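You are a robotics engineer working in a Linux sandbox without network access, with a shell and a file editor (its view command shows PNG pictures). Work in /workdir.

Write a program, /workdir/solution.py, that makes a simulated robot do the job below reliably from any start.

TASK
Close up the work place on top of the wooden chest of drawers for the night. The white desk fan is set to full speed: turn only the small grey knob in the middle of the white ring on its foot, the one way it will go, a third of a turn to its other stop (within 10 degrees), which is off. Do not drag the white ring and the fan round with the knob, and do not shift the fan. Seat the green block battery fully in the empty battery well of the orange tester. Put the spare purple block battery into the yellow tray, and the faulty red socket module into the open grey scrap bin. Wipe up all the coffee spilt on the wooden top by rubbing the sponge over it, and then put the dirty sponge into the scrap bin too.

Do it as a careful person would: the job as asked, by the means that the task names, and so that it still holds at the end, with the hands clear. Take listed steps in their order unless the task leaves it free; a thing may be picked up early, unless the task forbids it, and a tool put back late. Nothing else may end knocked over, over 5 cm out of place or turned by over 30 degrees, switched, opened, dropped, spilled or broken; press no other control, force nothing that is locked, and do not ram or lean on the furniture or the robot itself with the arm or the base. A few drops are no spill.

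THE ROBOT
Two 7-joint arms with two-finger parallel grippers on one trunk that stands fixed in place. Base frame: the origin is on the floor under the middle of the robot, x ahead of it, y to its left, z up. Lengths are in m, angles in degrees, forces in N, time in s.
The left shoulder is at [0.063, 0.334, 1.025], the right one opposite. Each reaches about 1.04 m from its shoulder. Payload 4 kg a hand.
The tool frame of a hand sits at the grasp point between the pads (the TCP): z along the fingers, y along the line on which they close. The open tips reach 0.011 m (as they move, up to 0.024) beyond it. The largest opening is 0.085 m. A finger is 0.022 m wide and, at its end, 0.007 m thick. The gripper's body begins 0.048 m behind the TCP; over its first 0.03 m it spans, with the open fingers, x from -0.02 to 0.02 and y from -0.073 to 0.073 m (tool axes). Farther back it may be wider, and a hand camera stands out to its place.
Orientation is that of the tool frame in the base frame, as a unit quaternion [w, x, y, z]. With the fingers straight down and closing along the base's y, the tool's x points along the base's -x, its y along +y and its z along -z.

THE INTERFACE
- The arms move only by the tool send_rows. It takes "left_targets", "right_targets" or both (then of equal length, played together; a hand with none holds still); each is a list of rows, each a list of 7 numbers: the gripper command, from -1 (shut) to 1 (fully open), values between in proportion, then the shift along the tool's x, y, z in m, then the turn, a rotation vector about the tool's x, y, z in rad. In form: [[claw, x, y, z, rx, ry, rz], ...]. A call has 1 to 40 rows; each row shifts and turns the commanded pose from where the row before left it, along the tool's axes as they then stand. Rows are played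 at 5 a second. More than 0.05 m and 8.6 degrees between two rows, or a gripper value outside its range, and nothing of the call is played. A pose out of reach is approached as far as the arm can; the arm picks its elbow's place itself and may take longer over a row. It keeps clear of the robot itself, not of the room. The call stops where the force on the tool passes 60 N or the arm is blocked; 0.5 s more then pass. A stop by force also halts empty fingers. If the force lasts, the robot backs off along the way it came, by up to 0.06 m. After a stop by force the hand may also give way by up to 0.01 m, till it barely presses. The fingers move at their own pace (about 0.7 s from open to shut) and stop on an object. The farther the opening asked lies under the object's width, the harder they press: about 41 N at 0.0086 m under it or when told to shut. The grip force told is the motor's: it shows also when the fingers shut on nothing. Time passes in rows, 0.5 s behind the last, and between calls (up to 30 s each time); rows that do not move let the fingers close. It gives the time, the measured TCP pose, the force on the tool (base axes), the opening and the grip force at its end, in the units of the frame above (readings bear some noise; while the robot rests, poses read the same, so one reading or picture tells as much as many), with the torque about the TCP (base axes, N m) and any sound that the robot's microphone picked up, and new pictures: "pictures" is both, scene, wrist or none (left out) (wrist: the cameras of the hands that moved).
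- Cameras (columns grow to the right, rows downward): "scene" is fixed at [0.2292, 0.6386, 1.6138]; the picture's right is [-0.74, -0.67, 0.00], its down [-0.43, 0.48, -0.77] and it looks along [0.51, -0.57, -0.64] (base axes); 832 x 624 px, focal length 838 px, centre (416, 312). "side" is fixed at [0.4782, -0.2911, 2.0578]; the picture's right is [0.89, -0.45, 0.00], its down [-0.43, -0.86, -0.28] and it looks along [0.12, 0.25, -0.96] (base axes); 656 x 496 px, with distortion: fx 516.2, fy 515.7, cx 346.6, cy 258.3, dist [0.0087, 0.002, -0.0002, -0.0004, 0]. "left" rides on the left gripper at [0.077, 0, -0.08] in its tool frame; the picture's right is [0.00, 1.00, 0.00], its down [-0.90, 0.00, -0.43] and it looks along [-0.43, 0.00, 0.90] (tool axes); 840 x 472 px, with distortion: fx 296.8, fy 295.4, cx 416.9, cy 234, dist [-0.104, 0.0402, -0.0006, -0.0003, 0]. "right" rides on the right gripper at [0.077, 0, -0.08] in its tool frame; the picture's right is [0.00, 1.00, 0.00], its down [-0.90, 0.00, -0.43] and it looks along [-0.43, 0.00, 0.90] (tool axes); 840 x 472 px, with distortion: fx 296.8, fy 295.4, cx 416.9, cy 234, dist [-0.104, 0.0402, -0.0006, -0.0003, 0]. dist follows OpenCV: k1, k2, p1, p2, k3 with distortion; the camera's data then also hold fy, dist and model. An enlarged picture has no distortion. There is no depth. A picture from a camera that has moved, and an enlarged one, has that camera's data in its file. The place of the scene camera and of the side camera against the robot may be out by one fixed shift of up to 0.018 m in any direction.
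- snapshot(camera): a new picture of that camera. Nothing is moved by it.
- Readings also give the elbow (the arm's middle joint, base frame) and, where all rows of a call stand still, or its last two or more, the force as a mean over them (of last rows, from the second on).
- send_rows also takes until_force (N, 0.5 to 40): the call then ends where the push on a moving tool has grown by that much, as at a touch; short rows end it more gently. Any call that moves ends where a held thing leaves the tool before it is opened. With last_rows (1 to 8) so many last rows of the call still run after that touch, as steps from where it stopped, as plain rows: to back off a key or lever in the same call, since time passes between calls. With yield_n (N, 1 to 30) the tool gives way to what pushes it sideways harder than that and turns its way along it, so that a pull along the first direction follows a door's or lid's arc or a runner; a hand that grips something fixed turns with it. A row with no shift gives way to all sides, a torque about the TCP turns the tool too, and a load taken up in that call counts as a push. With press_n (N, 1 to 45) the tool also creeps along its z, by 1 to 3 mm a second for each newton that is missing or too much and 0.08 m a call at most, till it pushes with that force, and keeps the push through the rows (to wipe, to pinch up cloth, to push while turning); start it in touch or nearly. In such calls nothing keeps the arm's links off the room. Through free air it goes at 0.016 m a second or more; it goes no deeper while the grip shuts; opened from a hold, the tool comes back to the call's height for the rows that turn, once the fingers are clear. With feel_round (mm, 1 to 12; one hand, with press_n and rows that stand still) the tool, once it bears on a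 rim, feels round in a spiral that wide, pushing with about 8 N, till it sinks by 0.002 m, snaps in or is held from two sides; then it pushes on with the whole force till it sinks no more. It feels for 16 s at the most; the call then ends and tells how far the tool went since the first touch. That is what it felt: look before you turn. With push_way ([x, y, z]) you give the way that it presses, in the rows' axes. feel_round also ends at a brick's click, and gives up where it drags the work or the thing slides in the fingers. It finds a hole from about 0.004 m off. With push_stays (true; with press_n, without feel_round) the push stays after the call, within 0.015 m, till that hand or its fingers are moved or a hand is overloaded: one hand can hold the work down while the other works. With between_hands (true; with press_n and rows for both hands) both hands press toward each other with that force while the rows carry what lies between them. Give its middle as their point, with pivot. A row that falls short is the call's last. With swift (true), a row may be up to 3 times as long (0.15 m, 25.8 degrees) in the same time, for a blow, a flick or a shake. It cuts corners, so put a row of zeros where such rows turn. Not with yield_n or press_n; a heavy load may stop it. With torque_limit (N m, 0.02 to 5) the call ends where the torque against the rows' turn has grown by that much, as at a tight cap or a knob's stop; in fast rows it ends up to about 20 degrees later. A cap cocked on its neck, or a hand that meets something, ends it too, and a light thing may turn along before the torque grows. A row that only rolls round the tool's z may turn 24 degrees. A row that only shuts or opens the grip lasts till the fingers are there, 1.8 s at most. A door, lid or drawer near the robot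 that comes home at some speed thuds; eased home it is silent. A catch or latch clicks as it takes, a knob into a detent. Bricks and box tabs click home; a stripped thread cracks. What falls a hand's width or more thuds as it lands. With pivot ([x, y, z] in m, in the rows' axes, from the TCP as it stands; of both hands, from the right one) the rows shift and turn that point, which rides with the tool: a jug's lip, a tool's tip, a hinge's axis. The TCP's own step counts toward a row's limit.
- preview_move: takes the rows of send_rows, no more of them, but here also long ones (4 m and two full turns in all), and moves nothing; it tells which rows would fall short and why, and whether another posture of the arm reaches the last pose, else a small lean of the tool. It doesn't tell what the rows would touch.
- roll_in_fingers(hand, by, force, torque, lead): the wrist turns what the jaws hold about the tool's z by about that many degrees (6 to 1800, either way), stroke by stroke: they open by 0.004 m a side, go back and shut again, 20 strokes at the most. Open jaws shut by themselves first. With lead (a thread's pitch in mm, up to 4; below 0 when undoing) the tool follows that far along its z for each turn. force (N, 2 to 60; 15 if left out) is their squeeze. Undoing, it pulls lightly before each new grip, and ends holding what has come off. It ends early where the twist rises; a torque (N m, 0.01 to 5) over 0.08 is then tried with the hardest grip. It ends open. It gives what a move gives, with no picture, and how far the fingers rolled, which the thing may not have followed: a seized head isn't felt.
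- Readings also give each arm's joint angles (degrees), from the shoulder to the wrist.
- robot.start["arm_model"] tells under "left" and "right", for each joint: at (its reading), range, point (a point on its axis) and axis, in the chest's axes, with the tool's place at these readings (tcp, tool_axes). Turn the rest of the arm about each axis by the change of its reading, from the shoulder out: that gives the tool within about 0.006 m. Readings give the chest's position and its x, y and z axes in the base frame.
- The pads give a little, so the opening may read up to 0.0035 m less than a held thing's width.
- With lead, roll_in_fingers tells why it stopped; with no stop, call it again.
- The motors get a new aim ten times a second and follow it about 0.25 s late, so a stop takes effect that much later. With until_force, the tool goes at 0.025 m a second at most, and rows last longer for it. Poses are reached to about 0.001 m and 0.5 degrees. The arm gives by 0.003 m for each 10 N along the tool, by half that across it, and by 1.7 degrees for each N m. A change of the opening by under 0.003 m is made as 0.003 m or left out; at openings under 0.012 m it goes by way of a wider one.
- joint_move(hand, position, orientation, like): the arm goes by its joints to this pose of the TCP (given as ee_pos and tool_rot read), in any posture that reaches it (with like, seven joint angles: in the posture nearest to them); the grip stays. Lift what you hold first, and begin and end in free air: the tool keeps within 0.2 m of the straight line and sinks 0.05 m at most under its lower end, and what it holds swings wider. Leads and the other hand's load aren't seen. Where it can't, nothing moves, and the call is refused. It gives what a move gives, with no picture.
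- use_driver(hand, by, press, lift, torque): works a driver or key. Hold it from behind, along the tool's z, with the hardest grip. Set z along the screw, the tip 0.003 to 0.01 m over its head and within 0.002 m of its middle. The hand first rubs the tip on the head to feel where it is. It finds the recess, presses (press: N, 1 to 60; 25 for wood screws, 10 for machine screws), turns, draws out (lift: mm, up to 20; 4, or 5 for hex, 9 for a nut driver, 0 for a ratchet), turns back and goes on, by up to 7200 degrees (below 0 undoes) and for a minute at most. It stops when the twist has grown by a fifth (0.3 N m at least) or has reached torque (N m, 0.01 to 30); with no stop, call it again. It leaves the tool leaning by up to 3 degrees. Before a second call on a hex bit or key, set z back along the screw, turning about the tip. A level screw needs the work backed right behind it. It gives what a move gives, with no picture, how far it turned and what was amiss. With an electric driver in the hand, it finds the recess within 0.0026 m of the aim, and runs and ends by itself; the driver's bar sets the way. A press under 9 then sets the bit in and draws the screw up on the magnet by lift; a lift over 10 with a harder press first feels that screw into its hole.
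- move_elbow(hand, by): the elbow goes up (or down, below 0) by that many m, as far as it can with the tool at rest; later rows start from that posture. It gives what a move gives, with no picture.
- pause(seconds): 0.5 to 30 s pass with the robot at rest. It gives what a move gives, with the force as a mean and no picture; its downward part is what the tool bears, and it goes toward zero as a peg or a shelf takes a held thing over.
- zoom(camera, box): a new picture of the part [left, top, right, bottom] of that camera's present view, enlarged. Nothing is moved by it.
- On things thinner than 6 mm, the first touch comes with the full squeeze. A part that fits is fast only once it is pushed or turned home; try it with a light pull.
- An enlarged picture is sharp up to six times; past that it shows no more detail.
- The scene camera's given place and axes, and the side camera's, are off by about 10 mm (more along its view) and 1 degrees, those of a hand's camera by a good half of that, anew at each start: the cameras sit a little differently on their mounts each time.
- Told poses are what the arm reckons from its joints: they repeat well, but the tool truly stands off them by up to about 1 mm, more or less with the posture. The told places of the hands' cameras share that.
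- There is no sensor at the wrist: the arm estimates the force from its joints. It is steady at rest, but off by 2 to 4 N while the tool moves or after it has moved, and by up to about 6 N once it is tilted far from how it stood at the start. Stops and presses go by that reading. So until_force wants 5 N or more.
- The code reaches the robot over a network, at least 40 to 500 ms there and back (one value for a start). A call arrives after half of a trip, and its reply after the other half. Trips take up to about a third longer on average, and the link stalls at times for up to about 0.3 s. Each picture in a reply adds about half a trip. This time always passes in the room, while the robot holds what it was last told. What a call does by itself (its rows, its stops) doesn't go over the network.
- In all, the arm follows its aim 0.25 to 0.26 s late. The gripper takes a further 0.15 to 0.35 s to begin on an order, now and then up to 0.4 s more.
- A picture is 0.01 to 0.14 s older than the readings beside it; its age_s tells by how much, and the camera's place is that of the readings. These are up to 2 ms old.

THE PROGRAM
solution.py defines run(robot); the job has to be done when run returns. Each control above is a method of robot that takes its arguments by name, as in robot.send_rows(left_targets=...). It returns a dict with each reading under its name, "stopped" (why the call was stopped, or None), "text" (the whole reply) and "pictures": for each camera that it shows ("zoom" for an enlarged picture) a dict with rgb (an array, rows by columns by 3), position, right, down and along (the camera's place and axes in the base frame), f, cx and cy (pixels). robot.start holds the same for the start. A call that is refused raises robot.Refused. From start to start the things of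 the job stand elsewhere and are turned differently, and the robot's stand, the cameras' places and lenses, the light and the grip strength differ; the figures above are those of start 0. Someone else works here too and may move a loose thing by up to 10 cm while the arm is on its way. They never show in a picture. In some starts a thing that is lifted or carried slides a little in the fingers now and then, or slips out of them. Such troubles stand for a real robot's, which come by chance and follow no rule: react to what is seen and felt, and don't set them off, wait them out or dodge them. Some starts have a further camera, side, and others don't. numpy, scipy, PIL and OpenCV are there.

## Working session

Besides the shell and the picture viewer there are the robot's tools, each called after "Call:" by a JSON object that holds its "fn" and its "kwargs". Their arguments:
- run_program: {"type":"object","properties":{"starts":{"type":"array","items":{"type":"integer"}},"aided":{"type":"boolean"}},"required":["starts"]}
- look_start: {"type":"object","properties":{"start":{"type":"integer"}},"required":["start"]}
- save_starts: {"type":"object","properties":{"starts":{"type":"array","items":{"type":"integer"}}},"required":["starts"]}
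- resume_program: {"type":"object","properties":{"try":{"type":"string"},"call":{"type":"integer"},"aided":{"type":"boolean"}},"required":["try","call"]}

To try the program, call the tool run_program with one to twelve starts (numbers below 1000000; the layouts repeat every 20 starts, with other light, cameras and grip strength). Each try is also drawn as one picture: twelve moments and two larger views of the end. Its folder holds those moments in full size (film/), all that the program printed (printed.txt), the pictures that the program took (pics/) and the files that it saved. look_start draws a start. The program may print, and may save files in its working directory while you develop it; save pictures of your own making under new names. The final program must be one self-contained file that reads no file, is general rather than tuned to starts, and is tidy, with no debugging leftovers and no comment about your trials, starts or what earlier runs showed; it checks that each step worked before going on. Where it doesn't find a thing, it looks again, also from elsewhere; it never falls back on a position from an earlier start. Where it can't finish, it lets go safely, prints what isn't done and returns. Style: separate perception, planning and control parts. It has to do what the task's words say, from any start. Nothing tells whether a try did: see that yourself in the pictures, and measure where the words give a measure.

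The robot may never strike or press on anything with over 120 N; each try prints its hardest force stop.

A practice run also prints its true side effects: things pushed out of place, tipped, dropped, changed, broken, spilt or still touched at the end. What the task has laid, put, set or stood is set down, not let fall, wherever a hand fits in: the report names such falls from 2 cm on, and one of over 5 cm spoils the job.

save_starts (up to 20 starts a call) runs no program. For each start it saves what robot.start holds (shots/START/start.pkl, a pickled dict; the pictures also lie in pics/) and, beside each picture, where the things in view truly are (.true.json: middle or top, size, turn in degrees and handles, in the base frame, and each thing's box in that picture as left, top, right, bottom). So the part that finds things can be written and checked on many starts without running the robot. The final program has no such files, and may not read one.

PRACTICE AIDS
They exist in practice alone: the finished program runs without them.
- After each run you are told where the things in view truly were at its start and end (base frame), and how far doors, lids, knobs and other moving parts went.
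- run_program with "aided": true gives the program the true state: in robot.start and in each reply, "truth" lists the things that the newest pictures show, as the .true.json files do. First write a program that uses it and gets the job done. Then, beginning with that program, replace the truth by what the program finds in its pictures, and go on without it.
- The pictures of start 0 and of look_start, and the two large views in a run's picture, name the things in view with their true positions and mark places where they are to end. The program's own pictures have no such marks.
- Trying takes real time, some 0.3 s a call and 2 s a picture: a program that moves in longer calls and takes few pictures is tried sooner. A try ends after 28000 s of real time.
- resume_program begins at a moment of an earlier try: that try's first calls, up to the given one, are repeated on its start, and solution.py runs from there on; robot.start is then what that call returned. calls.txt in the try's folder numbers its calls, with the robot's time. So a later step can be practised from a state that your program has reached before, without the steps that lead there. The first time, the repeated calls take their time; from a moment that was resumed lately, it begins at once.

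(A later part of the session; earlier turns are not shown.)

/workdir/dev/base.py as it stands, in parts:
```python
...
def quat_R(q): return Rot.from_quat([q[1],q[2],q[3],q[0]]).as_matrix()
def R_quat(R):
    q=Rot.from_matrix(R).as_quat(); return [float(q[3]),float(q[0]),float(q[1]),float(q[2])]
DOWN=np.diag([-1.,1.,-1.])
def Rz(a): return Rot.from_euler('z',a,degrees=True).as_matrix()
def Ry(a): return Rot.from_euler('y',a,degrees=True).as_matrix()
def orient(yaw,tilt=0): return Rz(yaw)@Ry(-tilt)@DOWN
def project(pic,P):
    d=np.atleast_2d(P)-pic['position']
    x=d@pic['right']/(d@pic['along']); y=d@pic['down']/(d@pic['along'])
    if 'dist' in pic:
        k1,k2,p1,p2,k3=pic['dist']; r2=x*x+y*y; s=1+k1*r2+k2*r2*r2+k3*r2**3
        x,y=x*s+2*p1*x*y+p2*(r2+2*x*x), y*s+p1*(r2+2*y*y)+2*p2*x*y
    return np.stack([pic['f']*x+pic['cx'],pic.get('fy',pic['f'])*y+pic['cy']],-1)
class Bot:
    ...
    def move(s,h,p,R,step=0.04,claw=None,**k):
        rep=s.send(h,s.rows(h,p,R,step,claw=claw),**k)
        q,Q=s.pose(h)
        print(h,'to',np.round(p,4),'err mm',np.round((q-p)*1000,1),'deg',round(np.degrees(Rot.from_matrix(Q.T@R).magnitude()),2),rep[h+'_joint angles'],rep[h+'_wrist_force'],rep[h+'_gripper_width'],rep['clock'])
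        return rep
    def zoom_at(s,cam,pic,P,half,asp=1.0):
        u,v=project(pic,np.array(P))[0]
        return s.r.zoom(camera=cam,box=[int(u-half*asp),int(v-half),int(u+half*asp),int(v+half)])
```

View /workdir/view/m.png

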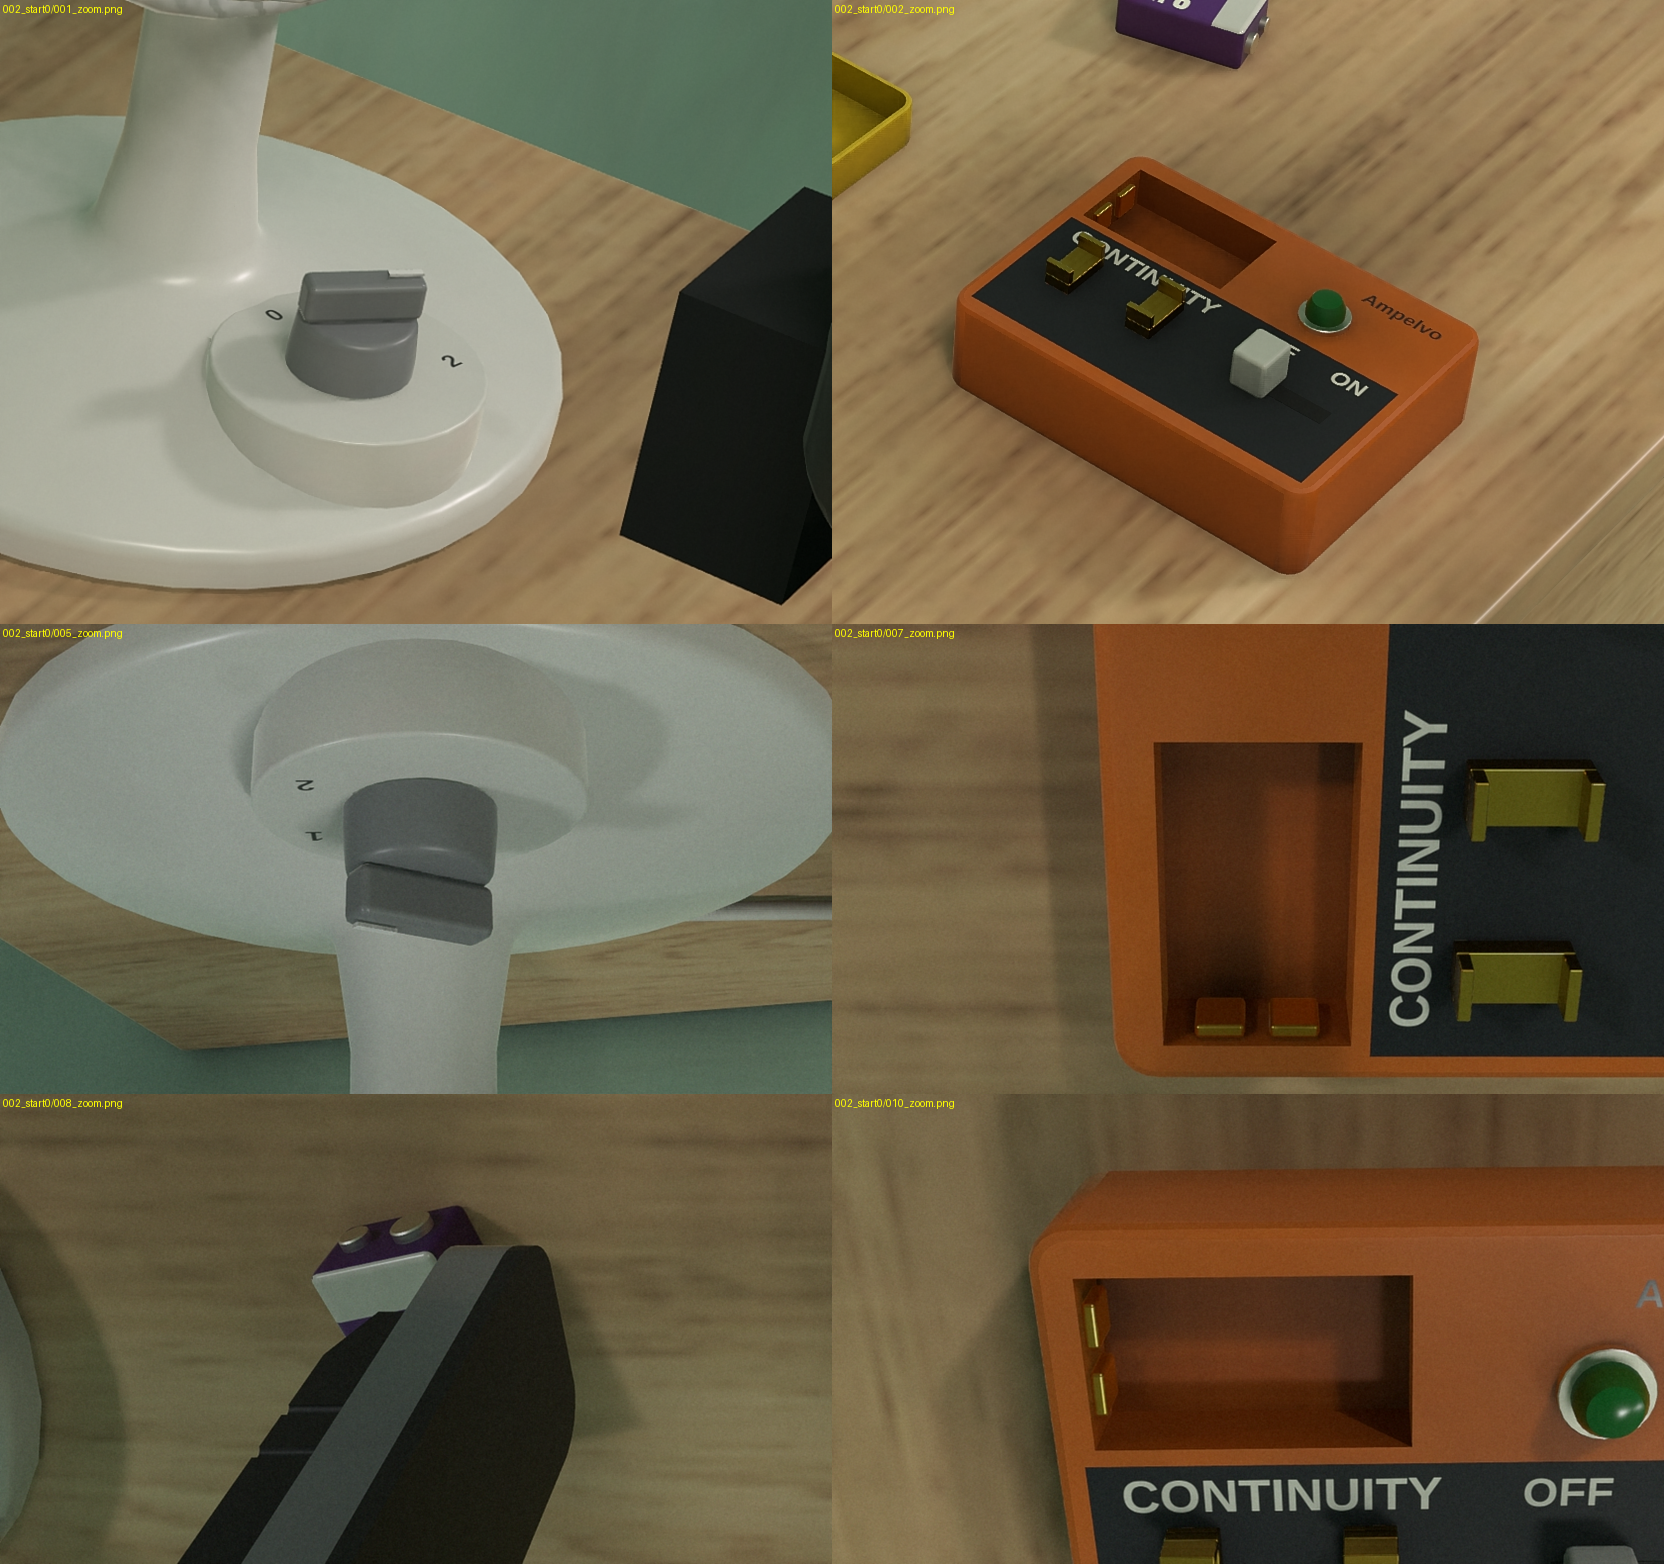

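View /workdir/view/m2.png

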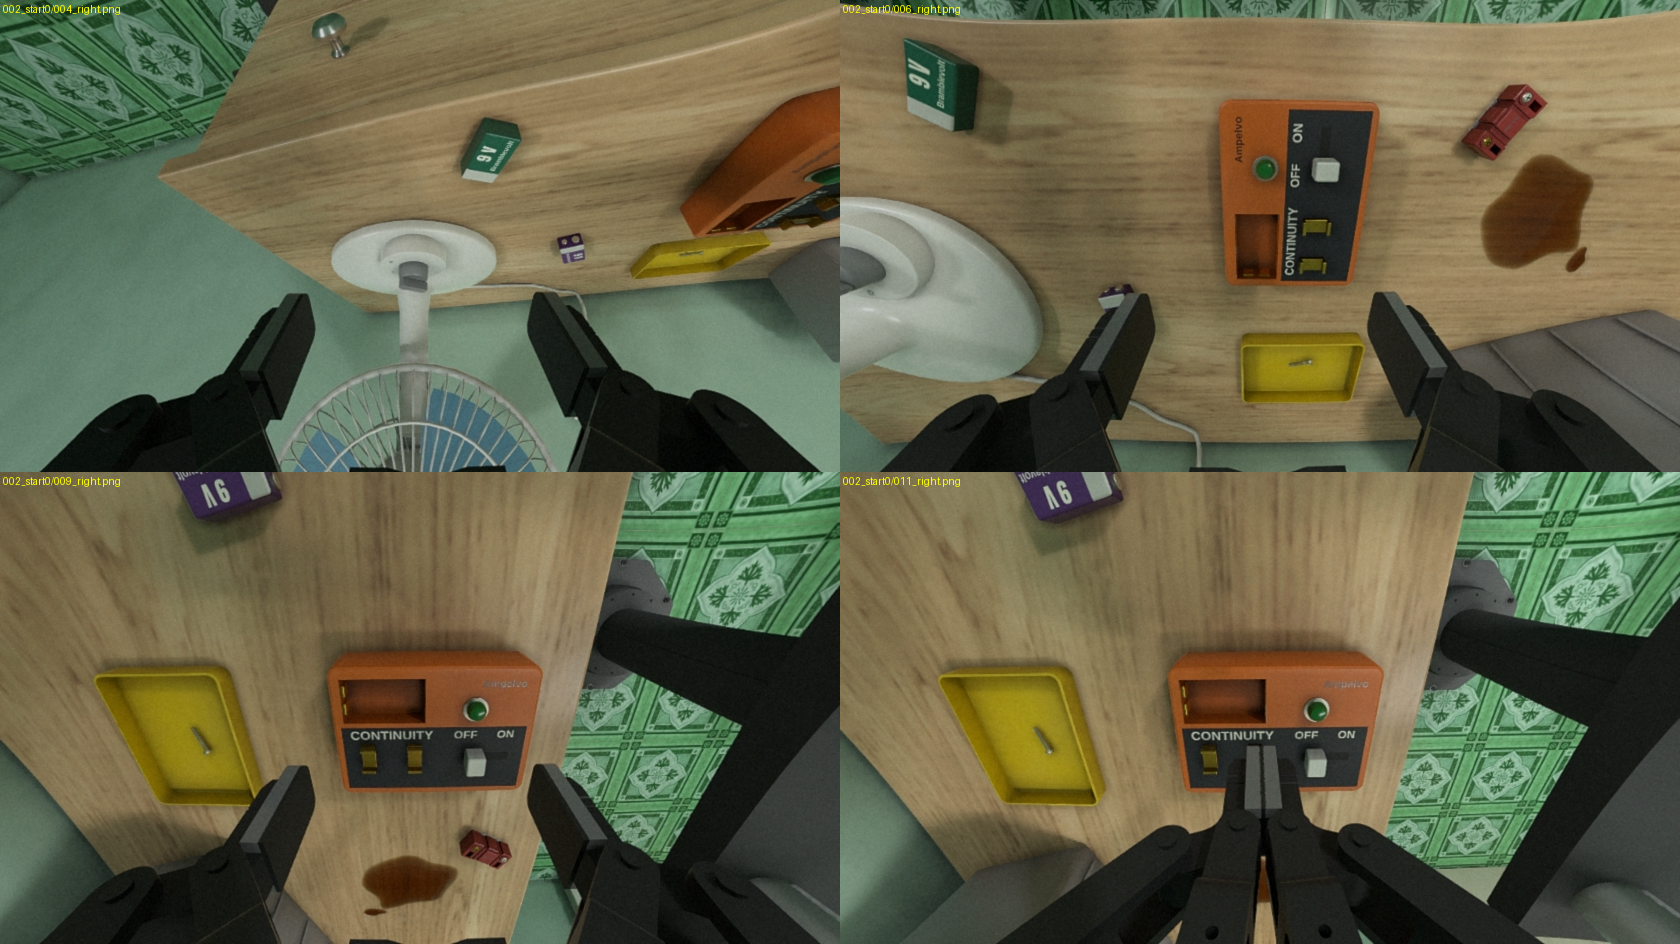

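```bash
cd /workdir; cat > dev/e2.py <<'E'
def run(robot):
    b=Bot(robot)
    pic=robot.start['pictures']['scene']
    log=[]
    def keep(tag,rep):
        log.append((tag,{k:v for k,v in b.last.items() if k not in('pictures','truth','arm_model')},rep['pictures']))
    # left hand seen by the right hand's camera
    b.move('left',[0.40,0.22,1.10],orient(0))
    R=Rz(90)@Ry(-65)@DOWN
    b.move('right',[0.33,-0.40,1.2],orient(45,20))
    rep=robot.joint_move(hand='right',position=[0.40,-0.20,1.22],orientation=R_quat(R)); b.last.update(rep); print(rep['text'])
    rep=robot.snapshot(camera='right'); keep('full',rep); p=rep['pictures']['right']
    keep('y',b.zoom_at('right',p,[0.40,0.22,1.27],150))
    keep('ytip',b.zoom_at('right',p,[0.40,0.22,1.16],65))
    b.move('left',[0.40,0.22,1.10],orient(-90))
    keep('x',b.zoom_at('right',p,[0.40,0.22,1.27],150))
    keep('xtip',b.zoom_at('right',p,[0.40,0.22,1.16],65))
    for c in (0.5,0,-0.35,-1):
        rep=b.move('left',[0.40,0.22,1.10],orient(-90),claw=c)
        rep=b.move('left',[0.40,0.22,1.10],orient(-90),claw=c)
        keep('xtip%g'%c,b.zoom_at('right',p,[0.40,0.22,1.16],65))
    pickle.dump(log,open('log.pkl','wb'))
E
cat dev/base.py dev/e2.py > solution.py
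```

```text
(no output)
```

Call:
{"fn": "run_program", "kwargs": {"starts": [0]}}

```text
start 0: the program ran to its end; ended at 20 s after 21 calls; force stops 0; side effects: sponge was laid on the spill, not wiped over it; picture: runs/003_start0/film.png
truly, at the start (base frame, m): desk fan speed dial middle [0.697, -0.413, 0.887], turned to 120.0 degrees (shut 0.0, open 120.0); block battery middle [0.578, -0.325, 0.848], turned 152.0 degrees; battery well top [0.681, -0.115, 0.86], turned 180.0 degrees; block battery middle [0.761, -0.237, 0.848], turned 14.0 degrees; parts tray middle [0.84, -0.07, 0.848], turned -90.0 degrees; socket module middle [0.596, 0.055, 0.849], turned -31.0 degrees; scrap bin middle [0.868, 0.187, 0.902], turned -162.0 degrees; sponge middle [0.671, 0.314, 0.856]; tester switch middle [0.624, -0.074, 0.881], slid to 0.0 (shut 0.0, open 0.016)
truly, at the end (base frame, m): desk fan speed dial middle [0.697, -0.413, 0.887], turned to 120.0 degrees (shut 0.0, open 120.0); block battery middle [0.578, -0.325, 0.848], turned 152.0 degrees; battery well top [0.681, -0.115, 0.86], turned 180.0 degrees; block battery middle [0.761, -0.237, 0.848], turned 14.0 degrees; parts tray middle [0.84, -0.07, 0.848], turned -90.0 degrees; socket module middle [0.596, 0.055, 0.849], turned -31.0 degrees; scrap bin middle [0.868, 0.187, 0.902], turned -162.0 degrees; sponge middle [0.671, 0.314, 0.856]; kitchen scale tare button middle [0.584, 0.415, 0.859], slid to -0.0 (shut 0.0, open 0.002); desk fan vanes middle [0.724, -0.421, 1.105], turned to 158926.8 degrees (shut 0.0, open 180.0); tester switch middle [0.624, -0.074, 0.881], slid to 0.0 (shut 0.0, open 0.016); kitchen scale middle [0.67, 0.47, 0.849], turned -90.0 degrees
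truly, parts that move: desk fan speed dial turns from 0 (shut) to 120 (open) degrees: 120 at the start, 120 to 120 on the way, 120 at the end; tester switch slides from 0 (shut) to 16 (open) mm: 0 at the start, 0 to 0 on the way, 0 at the end; kitchen scale tare button slides from 0 (shut) to 2 (open) mm: -0 at the start, -0 to -0 on the way, -0 at the end; desk fan vanes turns from 0 (shut) to 180 (open) degrees: 90453.2 at the start, 90453.2 to 158927 on the way, 158927 at the end
left to [0.4  0.22 1.1 ] err mm [-0.2  0.5  0. ] deg 0.16 [23.8, 5.9, 7.1, 90.2, -0.8, 83.9, 163.3] [1.7, -0.5, 0.0] 0.0853 1.6
right to [ 0.33 -0.4   1.2 ] err mm [0.2 0.6 0.7] deg 0.25 [-24.5, -9.7, 9.5, 90.1, -18.2, 95.1, -103.3] [-1.4, -0.5, -1.5] 0.0853 3.5
clock: 6.2
left_ee_pos: [0.3998, 0.22, 1.1002]
left_tool_rot: [0.0, 0.0, 1.0, 0.0]
left_wrist_force: [0.2, -0.8, 0.6]
left_wrist_torque: [0.15, 0.11, -0.12]
left_gripper_width: 0.0853
left_grip_force: 0.1
left_joint angles: [23.9, 5.9, 7.0, 90.2, -0.7, 84.0, 163.2]
left_elbow: [0.103, 0.3169, 1.443]
right_ee_pos: [0.4003, -0.2, 1.2199]
right_tool_rot: [-0.38, 0.597, -0.595, -0.38]
right_wrist_force: [-2.6, 0.8, -0.4]
right_wrist_torque: [0.19, -0.38, -0.69]
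right_gripper_width: 0.0853
right_grip_force: 0.1
right_joint angles: [-43.8, 11.3, -24.0, 96.1, -55.7, 99.5, -66.7]
right_elbow: [0.113, -0.3889, 1.4379]
chest position: [0.0, 0.0, 1.0247]
chest axes: [[1.0, 0.0, 0.0], [0.0, 1.0, 0.0], [0.0, 0.0, 1.0]]
left to [0.4  0.22 1.1 ] err mm [-0.7 -0.8 -2. ] deg 11.29 [-25.5, 57.1, -123.0, 89.4, 53.0, 117.4, 175.5] [2.6, -1.3, -0.4] 0.0853 10.6
left to [0.4  0.22 1.1 ] err mm [-2.1 -0.9 -1.8] deg 11.45 [-25.5, 56.9, -122.8, 89.5, 52.8, 117.4, 175.4] [1.9, -1.2, -0.1] 0.0645 12.2
left to [0.4  0.22 1.1 ] err mm [-2.5 -1.2 -1.9] deg 10.87 [-25.4, 57.0, -122.9, 89.5, 52.8, 117.4, 175.7] [0.9, -0.4, 0.1] 0.0645 13.0
left to [0.4  0.22 1.1 ] err mm [-2.9 -1.8 -1.7] deg 10.87 [-25.4, 57.0, -122.9, 89.6, 52.7, 117.3, 175.5] [0.3, -0.4, 0.1] 0.0425 14.4
left to [0.4  0.22 1.1 ] err mm [-3.6 -1.6 -3.1] deg 10.57 [-25.7, 57.2, -123.3, 90.1, 52.8, 117.1, 175.6] [-0.1, -0.6, 0.3] 0.0425 15.2
left to [0.4  0.22 1.1 ] err mm [-3.3 -1.9 -3. ] deg 10.47 [-25.6, 57.2, -123.2, 90.1, 52.8, 117.1, 175.7] [-0.5, -0.9, 0.2] 0.0272 16.6
left to [0.4  0.22 1.1 ] err mm [-4.1 -2.6 -3. ] deg 9.99 [-25.5, 57.2, -123.3, 90.1, 52.8, 117.1, 175.9] [0.6, -0.9, 0.4] 0.0272 17.4
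left to [0.4  0.22 1.1 ] err mm [-4.1 -2.6 -4.1] deg 9.99 [-25.5, 57.3, -123.3, 90.3, 52.8, 117.0, 175.9] [0.9, -0.8, -0.1] 0.0 18.8
left to [0.4  0.22 1.1 ] err mm [-5.5 -2.2 -4.3] deg 9.51 [-25.2, 57.7, -124.0, 90.6, 53.0, 117.6, 175.6] [0.9, -1.5, 0.3] 0.0 19.6
```

```bash
cd /workdir; cat > dev/grid.py <<'E'
import sys; sys.path.insert(0,'dev')
from base import *
def grid(pic,O,A,B,ra,rb,step=0.01,lab=2,scale=1):
    im=np.ascontiguousarray(pic['rgb']).copy()
    im=(255*(im/255.)**0.6).astype(np.uint8)
    im=cv2.resize(im,None,fx=scale,fy=scale)
    ov=im.copy()
    for k in range(int(round(ra[0]/step)),int(round(ra[1]/step))+1):
        p=project(pic,np.array([O+A*k*step+B*rb[0],O+A*k*step+B*rb[1]]))*scale
        cv2.line(ov,tuple(p[0].astype(int)),tuple(p[1].astype(int)),(255,0,0) if k%5==0 else (255,255,0),1)
        if k%lab==0: cv2.putText(im,'%d'%round(k*step*1000),tuple(p[1].astype(int)),0,0.35,(0,0,255),1)
    for k in range(int(round(rb[0]/step)),int(round(rb[1]/step))+1):
        p=project(pic,np.array([O+B*k*step+A*ra[0],O+B*k*step+A*ra[1]]))*scale
        cv2.line(ov,tuple(p[0].astype(int)),tuple(p[1].astype(int)),(255,0,0) if k%5==0 else (255,255,0),1)
        if k%lab==0: cv2.putText(im,'%d'%round(k*step*1000),tuple(p[1].astype(int)),0,0.35,(0,0,255),1)
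    return cv2.addWeighted(im,0.7,ov,0.3,0)
E
cat > dev/g1.py <<'E'
from grid import *
from PIL import Image
log=pickle.load(open('runs/003_start0/log.pkl','rb'))
L={t:(r,p) for t,r,p in log}
ims=[]
for t,ax in (('y',0),('x',1)):
    r,p=L[t]; O=np.array(r['left_ee_pos']); R=quat_R(r['left_tool_rot'])
    im=grid(p['zoom'],O,R[:,ax],R[:,2],(-0.14,0.14),(-0.36,0.04),scale=2)
    ims.append(im[:,440:1300][::-1,::-1] if 0 else im[:,440:1300])
Image.fromarray(np.hstack(ims)).save('view/m.png')
E
python3 dev/g1.py
```

```text
(no output)
```

View /workdir/view/m.png

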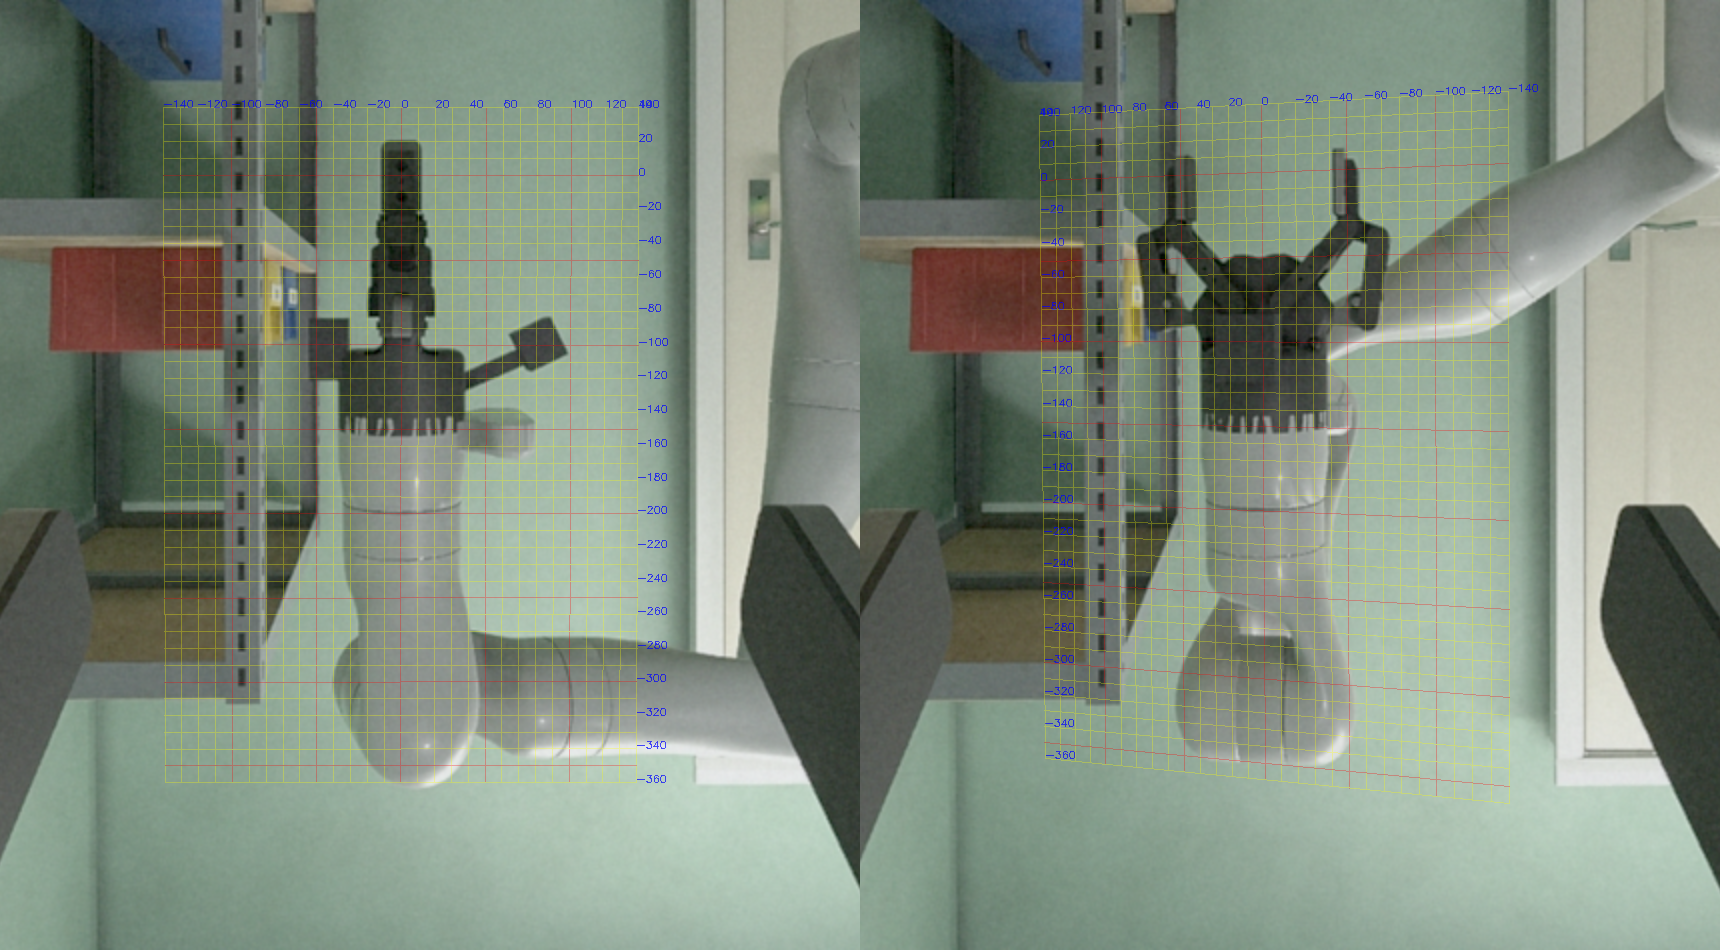

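```bash
cd /workdir; cat > dev/g2.py <<'E'
from grid import *
from PIL import Image
rows=[]
for i in range(20):
    s=pickle.load(open(f'shots/{i}/start.pkl','rb'))
    for h in ('left','right'):
        p=s['pictures'][h]; O=np.array(s[h+'_ee_pos']); R=quat_R(s[h+'_tool_rot'])
        if i<8: print(i,h,np.round(R.T@(p['position']-O),4),np.round(R.T@p['along'],4),p['f'],p['fy'],p['cx'],p['cy'],p['dist'],p['rgb'].shape,s[h+'_joint angles'])
    p=s['pictures']['right'];O=np.array(s['right_ee_pos']); R=quat_R(s['right_tool_rot'])
    im=(255*(p['rgb']/255.)**0.6).astype(np.uint8)
    im=cv2.resize(im,None,fx=2,fy=2,interpolation=cv2.INTER_CUBIC)
    for sx in(-1,1):
        for sy in (-1,1):
            for z in (0.011,-0.026):
                u=project(p,O+R@[0.011*sx,0.0427*sy,z])[0]*2
                cv2.circle(im,(int(u[0]),int(u[1])),2,(255,0,0),-1)
    rows.append(im[520:860,440:1260])
Image.fromarray(np.vstack([np.hstack(rows[k:k+2]) for k in range(0,8,2)])).save('view/m.png')
E
python3 dev/g2.py
```

```text
0 left [ 0.0776  0.0004 -0.0799] [-4.291e-01 -3.000e-04  9.033e-01] 296.8 295.4 416.9 234.0 [-0.104   0.0402 -0.0006 -0.0003  0.    ] (472, 840, 3) [37.8, 9.6, 0.6, 75.7, -0.1, 94.7, 142.7]
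0 right [ 0.0771  0.0007 -0.0803] [-4.288e-01 -4.000e-04  9.034e-01] 296.8 295.4 416.9 234.0 [-0.104   0.0402 -0.0006 -0.0003  0.    ] (472, 840, 3) [-33.5, 5.8, 16.6, 70.7, -1.7, 103.7, -130.4]
1 left [ 0.0769  0.0011 -0.0798] [-4.296e-01 -7.000e-04  9.030e-01] 296.8 295.4 416.9 234.0 [-0.104   0.0402 -0.0006 -0.0003  0.    ] (472, 840, 3) [34.8, 12.3, -6.2, 72.5, 1.3, 95.3, 139.2]
1 right [ 0.0763  0.0005 -0.0802] [-4.298e-01 -6.000e-04  9.029e-01] 296.8 295.4 416.9 234.0 [-0.104   0.0402 -0.0006 -0.0003  0.    ] (472, 840, 3) [-23.2, 4.4, 28.6, 82.1, -2.1, 94.0, -128.4]
2 left [ 0.0761 -0.0004 -0.08  ] [-0.4305 -0.0011  0.9026] 296.8 295.4 416.9 234.0 [-0.104   0.0402 -0.0006 -0.0003  0.    ] (472, 840, 3) [32.8, 5.3, 0.1, 69.9, 0.0, 104.8, 147.3]
2 right [ 0.0767 -0.0004 -0.08  ] [-0.4303 -0.001   0.9027] 296.8 295.4 416.9 234.0 [-0.104   0.0402 -0.0006 -0.0003  0.    ] (472, 840, 3) [-8.1, 5.3, 45.6, 74.2, -3.9, 102.0, -127.2]
3 left [ 0.0764  0.0008 -0.0798] [-4.302e-01 -6.000e-04  9.027e-01] 296.8 295.4 416.9 234.0 [-0.104   0.0402 -0.0006 -0.0003  0.    ] (472, 840, 3) [40.3, 11.6, 1.6, 73.2, -0.4, 95.2, 141.3]
3 right [ 0.0764  0.0003 -0.0799] [-0.4303 -0.0017  0.9027] 296.8 295.4 416.9 234.0 [-0.104   0.0402 -0.0006 -0.0003  0.    ] (472, 840, 3) [-34.9, 5.3, 18.5, 74.2, -1.7, 100.7, -127.0]
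4 left [ 0.078  -0.0001 -0.0799] [-4.297e-01  3.000e-04  9.029e-01] 296.8 295.4 416.9 234.0 [-0.104   0.0402 -0.0006 -0.0003  0.    ] (472, 840, 3) [28.7, 11.4, -12.7, 73.9, 2.5, 95.0, 139.1]
4 right [ 0.0772  0.0008 -0.0787] [-4.301e-01 -2.000e-04  9.027e-01] 296.8 295.4 416.9 234.0 [-0.104   0.0402 -0.0006 -0.0003  0.    ] (472, 840, 3) [-49.4, 4.8, -1.6, 81.3, 0.1, 93.9, -132.2]
5 left [ 0.0776 -0.0009 -0.0799] [-4.295e-01 -2.000e-04  9.030e-01] 296.8 295.4 416.9 234.0 [-0.104   0.0402 -0.0006 -0.0003  0.    ] (472, 840, 3) [31.5, 7.8, -5.2, 77.9, 0.7, 94.3, 143.5]
5 right [ 0.0774  0.0001 -0.0797] [-4.314e-01  7.000e-04  9.022e-01] 296.8 295.4 416.9 234.0 [-0.104   0.0402 -0.0006 -0.0003  0.    ] (472, 840, 3) [30.6, 5.5, -2.2, 68.0, 0.2, 106.7, 147.4]
6 left [ 0.0777  0.0011 -0.0798] [-4.297e-01  5.000e-04  9.030e-01] 296.8 295.4 416.9 234.0 [-0.104   0.0402 -0.0006 -0.0003  0.    ] (472, 840, 3) [24.0, 7.6, -13.6, 78.3, 1.8, 94.2, 142.7]
6 right [ 0.0767  0.0008 -0.0805] [-0.4289  0.0012  0.9034] 296.8 295.4 416.9 234.0 [-0.104   0.0402 -0.0006 -0.0003  0.    ] (472, 840, 3) [-66.6, 5.1, -17.6, 81.2, 1.6, 93.9, -130.8]
7 left [ 0.0782  0.0007 -0.08  ] [-0.4299  0.001   0.9029] 296.8 295.4 416.9 234.0 [-0.104   0.0402 -0.0006 -0.0003  0.    ] (472, 840, 3) [31.2, 8.8, -6.6, 76.8, 1.0, 94.5, 142.4]
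7 right [ 0.0771  0.0009 -0.0801] [-0.4302  0.0011  0.9028] 296.8 295.4 416.9 234.0 [-0.104   0.0402 -0.0006 -0.0003  0.    ] (472, 840, 3) [-45.4, 4.9, 0.4, 81.2, 0.0, 93.9, -134.2]
```

View /workdir/view/m.png

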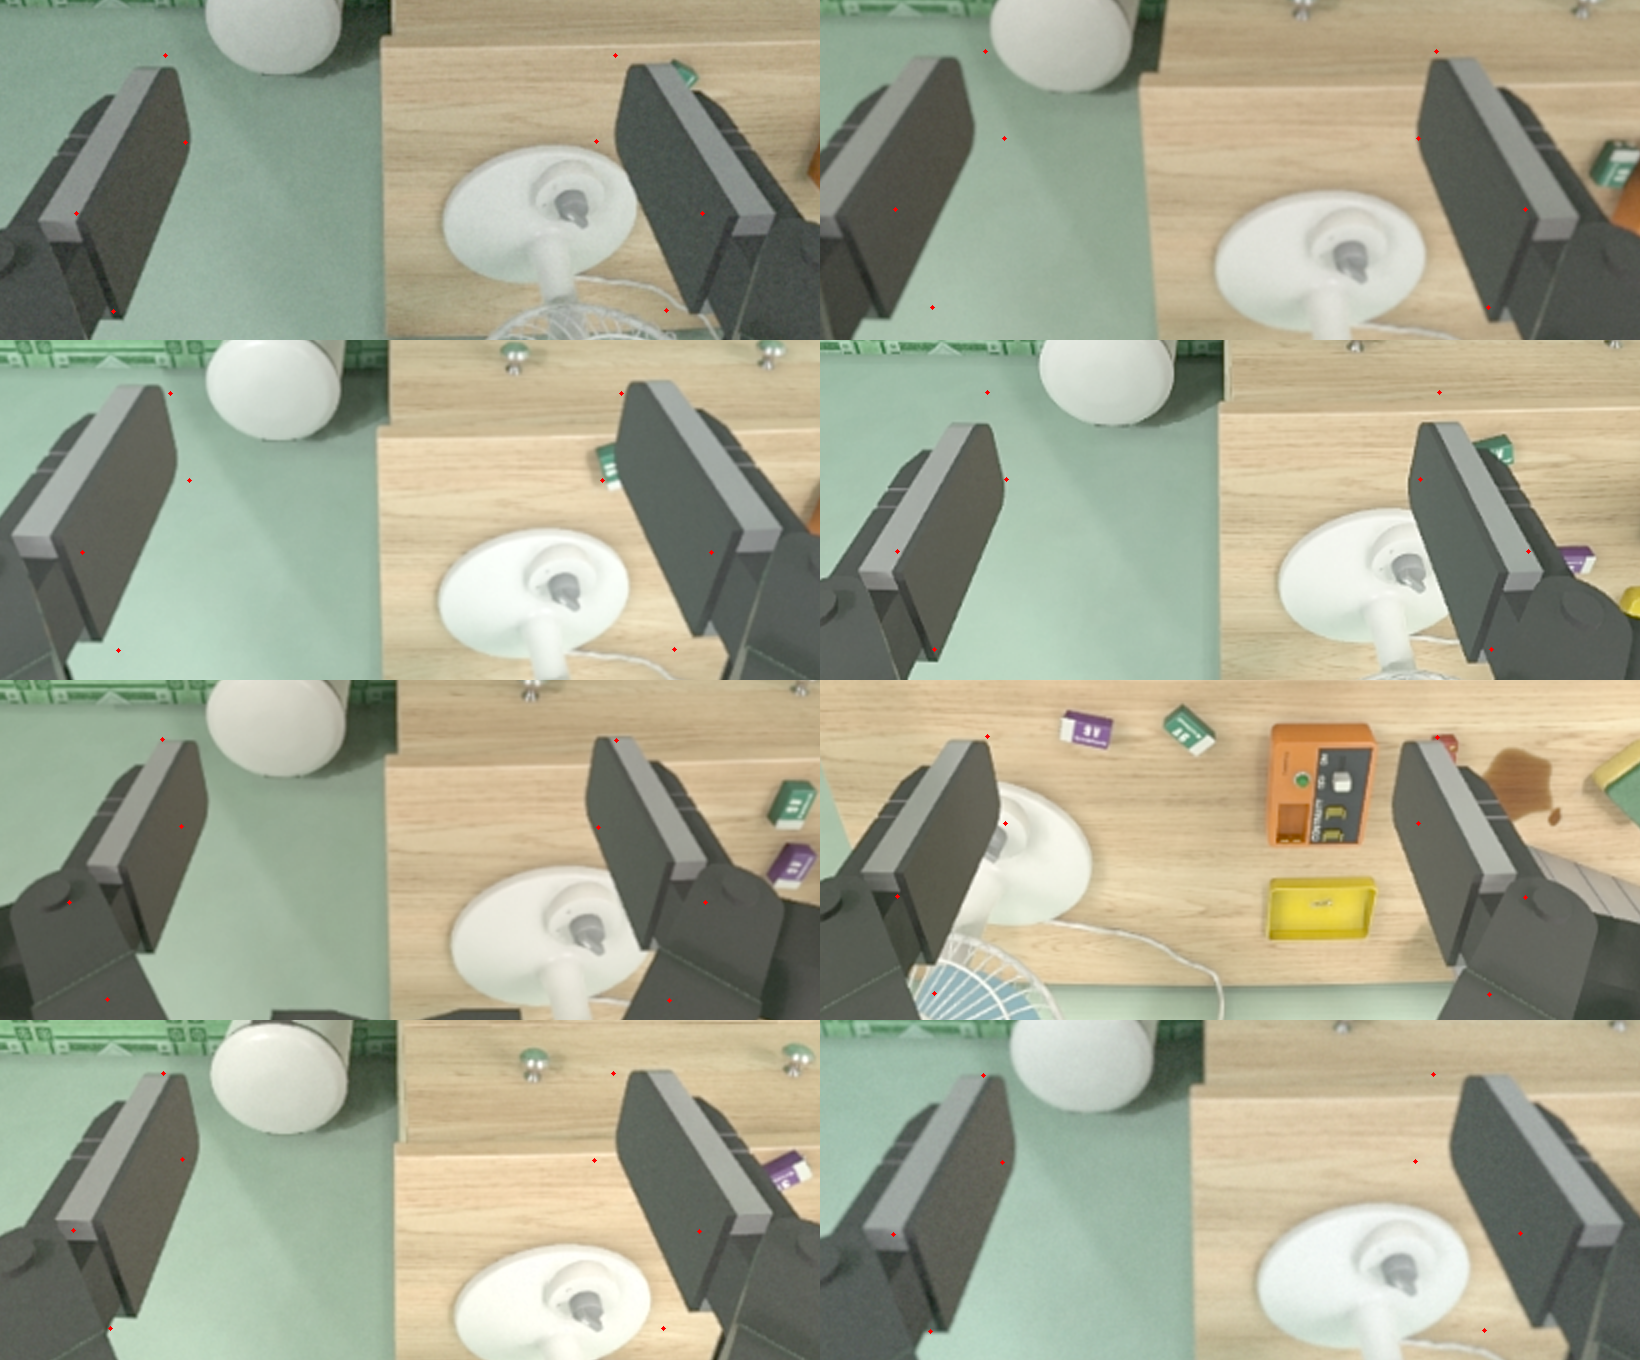

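```bash
cd /workdir; cat > dev/arm.py <<'E'
from base import *
class Arm:
    def __init__(s,start,h):
        m=start['arm_model'][h]; s.h=h
        s.q0=np.radians(m['at']); s.lim=np.radians(m['range'])
        C=np.array(start['chest axes']).T; c=np.array(start['chest position'])
        s.pt=np.array(m['point'])@C.T+c; s.ax=np.array(m['axis'])@C.T; s.ax/=np.linalg.norm(s.ax,axis=1)[:,None]
        s.tcp=C@m['tcp']+c; s.R=Rot.from_matrix(C@np.array(m['tool_axes']).T).as_matrix()
    def fk(s,q):
        Rs=Rot.from_rotvec(s.ax*(q-s.q0)[:,None]).as_matrix()
        R=np.eye(3); t=np.zeros(3); P=np.zeros((7,3)); A=np.zeros((7,3))
        for i in range(7):
            P[i]=R@s.pt[i]+t; A[i]=R@s.ax[i]
            R=R@Rs[i]; t=P[i]-R@s.pt[i]
        return R@s.tcp+t,R@s.R,P,A
    def ik(s,p,R,q,it=60,pref=None):
        q=q.copy()
        for k in range(it):
            t,Q,P,A=s.fk(q)
            e=np.r_[p-t,0.3*Rot.from_matrix(R@Q.T).as_rotvec()]
            if np.linalg.norm(e)<1e-4 and k>0: break
            J=np.vstack([np.cross(A,t-P).T,0.3*A.T])
            dq=J.T@np.linalg.solve(J@J.T+1e-4*np.eye(6),e)
            q+=dq*min(1,0.3/np.abs(dq).max())
        return q,np.linalg.norm(e)
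E
cat > dev/g3.py <<'E'
from arm import *
s=pickle.load(open('shots/0/start.pkl','rb'))
a=Arm(s,'right')
for q,p in (([69.8, 21.4, 85.9, 125.7, -49.7, 23.5, -144.8],[0.5204, -0.3601, 0.9809]),([40.5, 63.3, 84.8, 42.9, -67.4, 105.8, -175.3],[0.6589,-0.1138,0.9796]),([-43.8, 11.3, -24.0, 96.1, -55.7, 99.5, -66.7],[0.4003, -0.2, 1.2199])):
    t,R,P,A=a.fk(np.radians(q)); print(np.round((t-p)*1000,1),R_quat(R),P[3])
print(np.round(a.fk(np.zeros(7))[2],4),np.round(a.fk(np.zeros(7))[3],3),a.fk(np.zeros(7))[:2])
l=Arm(s,'left'); print(np.round(l.fk(np.zeros(7))[2],4),np.round(l.fk(np.zeros(7))[3],3),l.fk(np.zeros(7))[:2])
# knob postures
K=np.array([0.697,-0.413,0.894])
rng=np.random.default_rng(0); seen=[]
for n in range(60):
    q=rng.uniform(-1,1,7)*np.radians([120,60,170,0,170,100,170])+np.radians([0,20,0,90,0,0,0])
    R=orient(-45,50); q,e=a.ik(K-0.012*R[:,2],R,q)
    q=(q+np.pi)%(2*np.pi)-np.pi
    if e>1e-3: continue
    Q=[q]
    for y in range(-40,16,5):
        R=orient(y,50); q,e=a.ik(K-0.012*R[:,2],R,q); Q.append(q)
    Q=np.array(Q); marg=np.degrees(np.minimum(Q-a.lim[:,0],a.lim[:,1]-Q).min())
    el=a.fk(Q[6])[2][3]
    if marg>5 and el[2]>1.1: print(np.round(np.degrees(Q[0])),np.round(np.degrees(Q[-1])),round(marg),np.round(el,2))
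log=pickle.load(open('runs/003_start0/log.pkl','rb'))
r=pickle.load(open('runs/002_start0/r.pkl','rb'))
for r,p in ((r,r['pictures']['right']),(log[0][1],log[0][2]['right'])):
    O=np.array(r['right_ee_pos']); R=quat_R(r['right_tool_rot']);print(np.round(R.T@(p['position']-O),4),np.round(R.T@p['along'],4))
E
python3 dev/g3.py
```

```text
[-0.2  0.4 -0.2] [0.29776164728709026, 0.12531436317236563, 0.94553554305299, -0.03996058822227559] [ 0.12554332 -0.18431347  1.41413769]
[ 0.  -0.7 -0.6] [0.0006931048316984322, -0.002380670314888828, 0.9999937727946581, -0.0025112519686100398] [ 0.35519211 -0.09264734  1.20808428]
[ 0.2 -0.2  0. ] [-0.38104970129655613, 0.5972968511077116, -0.5942695653255312, -0.38063273706608813] [ 0.11338964 -0.38964736  1.437817  ]
[[ 0.0599 -0.33    0.8963]
 [ 0.0598 -0.3354  1.0247]
 [ 0.0599 -0.3418  1.2351]
 [ 0.0598 -0.3354  1.4455]
 [ 0.0599 -0.329   1.6539]
 [ 0.0599 -0.3289  1.7599]
 [ 0.06   -0.3287  1.9273]] [[ 0.     0.     1.   ]
 [ 0.     1.     0.   ]
 [-0.     0.    -1.   ]
 [ 0.001  1.     0.   ]
 [-0.    -0.    -1.   ]
 [ 0.001  1.     0.   ]
 [-0.     0.    -1.   ]] (array([ 0.06002276, -0.32864317,  2.06937814]), array([[-9.99999762e-01, -6.84247647e-04,  8.44806649e-05],
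       [ 6.84245715e-04, -9.99999766e-01, -2.28912132e-05],
       [ 8.44963084e-05, -2.28334022e-05,  9.99999996e-01]]))
[[0.0601 0.33   0.8963]
 [0.0602 0.3353 1.0247]
 [0.0602 0.3417 1.2351]
 [0.0601 0.3353 1.4454]
 [0.0601 0.329  1.6539]
 [0.0601 0.3288 1.7598]
 [0.0601 0.3286 1.9272]] [[ 0.  0. -1.]
 [ 0.  1.  0.]
 [-0. -0.  1.]
 [ 0.  1. -0.]
 [-0.  0.  1.]
 [ 0.  1. -0.]
 [-0.  0.  1.]] (array([0.06013809, 0.32852795, 2.0693137 ]), array([[-9.99999846e-01, -5.27041109e-04, -1.73642939e-04],
       [ 5.27036536e-04, -9.99999861e-01,  2.63798690e-05],
       [-1.73656818e-04,  2.62883488e-05,  9.99999985e-01]]))
[ 47.  54.  60. 102. -19.  12. 138.] [-29.  38. -13. 109.  67. -21. 143.] 19 [ 0.3  -0.27  1.36]
[ -25.   62.  -66.   99.  -70.  -86. -120.] [-59.  58. -65. 108. -64. -19. -65.] 31 [ 0.31 -0.59  1.24]
[ 33.  44.  34. 101.  61.  21.  67.] [ 23.  59.  74. 111.  64. -77. 111.] 28 [ 0.34 -0.09  1.23]
[ 44.  52.  56. 102.   4.  11. 118.] [ -6.  38.  20. 110.  71. -39. 130.] 29 [ 0.31 -0.23  1.35]
[ 44.  51.  54. 102.   9.  11. 112.] [ -2.  39.  27. 110.  71. -43. 128.] 29 [ 0.31 -0.22  1.35]
[  43.   50.   52.  102. -163.  -12.  -75.] [   5.   41.   37.  111. -110.   49.  -55.] 12 [ 0.31 -0.2   1.34]
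[ 162.  -48.  138.  102.  -79.  -65. -125.] [ 124.  -49.  128.  111.  -26.   -8. -108.] 13 [ 0.3  -0.49  1.33]
[-17.  51. -46.  99. 101.  69.  56.] [-53.  49. -51. 108. 145.   8.  80.] 30 [ 0.3  -0.51  1.32]
[ -20.   54.  -52.   99.  -77.  -74. -123.] [-54.  51. -54. 108. -44. -10. -91.] 31 [ 0.3  -0.54  1.3 ]
[  34.   45.   36.  101. -122.  -19. -110.] [  22.   58.   72.  111. -116.   75.  -68.] 28 [ 0.33 -0.1   1.24]
[ 40.  48.  48. 101.  34.  13.  90.] [ 14.  47.  54. 111.  68. -60. 120.] 28 [ 0.32 -0.16  1.31]
[ 53.  67.  80. 102. 111. -26.  -0.] [ 22.  59.  73. 111.  64. -76. 111.] 28 [ 0.34 -0.09  1.24]
[-28.  78. -88.  99. 125. 106.  70.] [-62.  82. -94. 108. 112.  50. 137.] 11 [ 0.33 -0.64  1.11]
[  16.   41.    8.  101. -100.  -35. -124.] [ -48.   45.  -42.  109.   15.   -7. -154.] 17 [ 0.3  -0.36  1.37]
[ -17.   51.  -46.   99.  -79.  -69. -124.] [ -53.   49.  -51.  108.  -35.   -8. -101.] 31 [ 0.3  -0.51  1.32]
[-21.  55. -54.  99. 104.  76.  57.] [-54.  51. -55. 108. 133.  10.  93.] 31 [ 0.3  -0.55  1.29]
[  38.   47.   43.  101. -134.  -16. -101.] [  19.   52.   64.  111. -114.   68.  -64.] 28 [ 0.33 -0.13  1.28]
[-20.  54. -53.  99. 104.  75.  57.] [-54.  51. -54. 108. 135.  10.  91.] 31 [ 0.3  -0.54  1.3 ]
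[ 39.  47.  45. 101.  42.  15.  83.] [ 17.  50.  60. 111.  67. -65. 117.] 28 [ 0.32 -0.14  1.29]
[-12.  47. -37.  99.  97.  62.  55.] [-51.  48. -49. 109. 156.   7.  67.] 19 [ 0.3  -0.48  1.34]
[ 53.  67.  79. 102. 112. -26.  -1.] [ 23.  59.  74. 111.  64. -77. 111.] 28 [ 0.34 -0.09  1.23]
[ -27.   69.  -76.   99.  -64.  -95. -116.] [-62.  69. -79. 108. -69. -33. -52.] 22 [ 0.32 -0.62  1.19]
[  29.   43.   28.  101. -113.  -24. -117.] [ -47.   44.  -41.  109.   25.   -7. -165.] 8 [ 0.3  -0.34  1.37]
[-11.  46. -35.  99.  96.  61.  55.] [-51.  48. -49. 109. 158.   7.  65.] 17 [ 0.3  -0.47  1.34]
[ 0.0762 -0.0002 -0.08  ] [-0.4308  0.0012  0.9025]
[ 0.0767  0.0002 -0.0791] [-4.318e-01  5.000e-04  9.019e-01]
```

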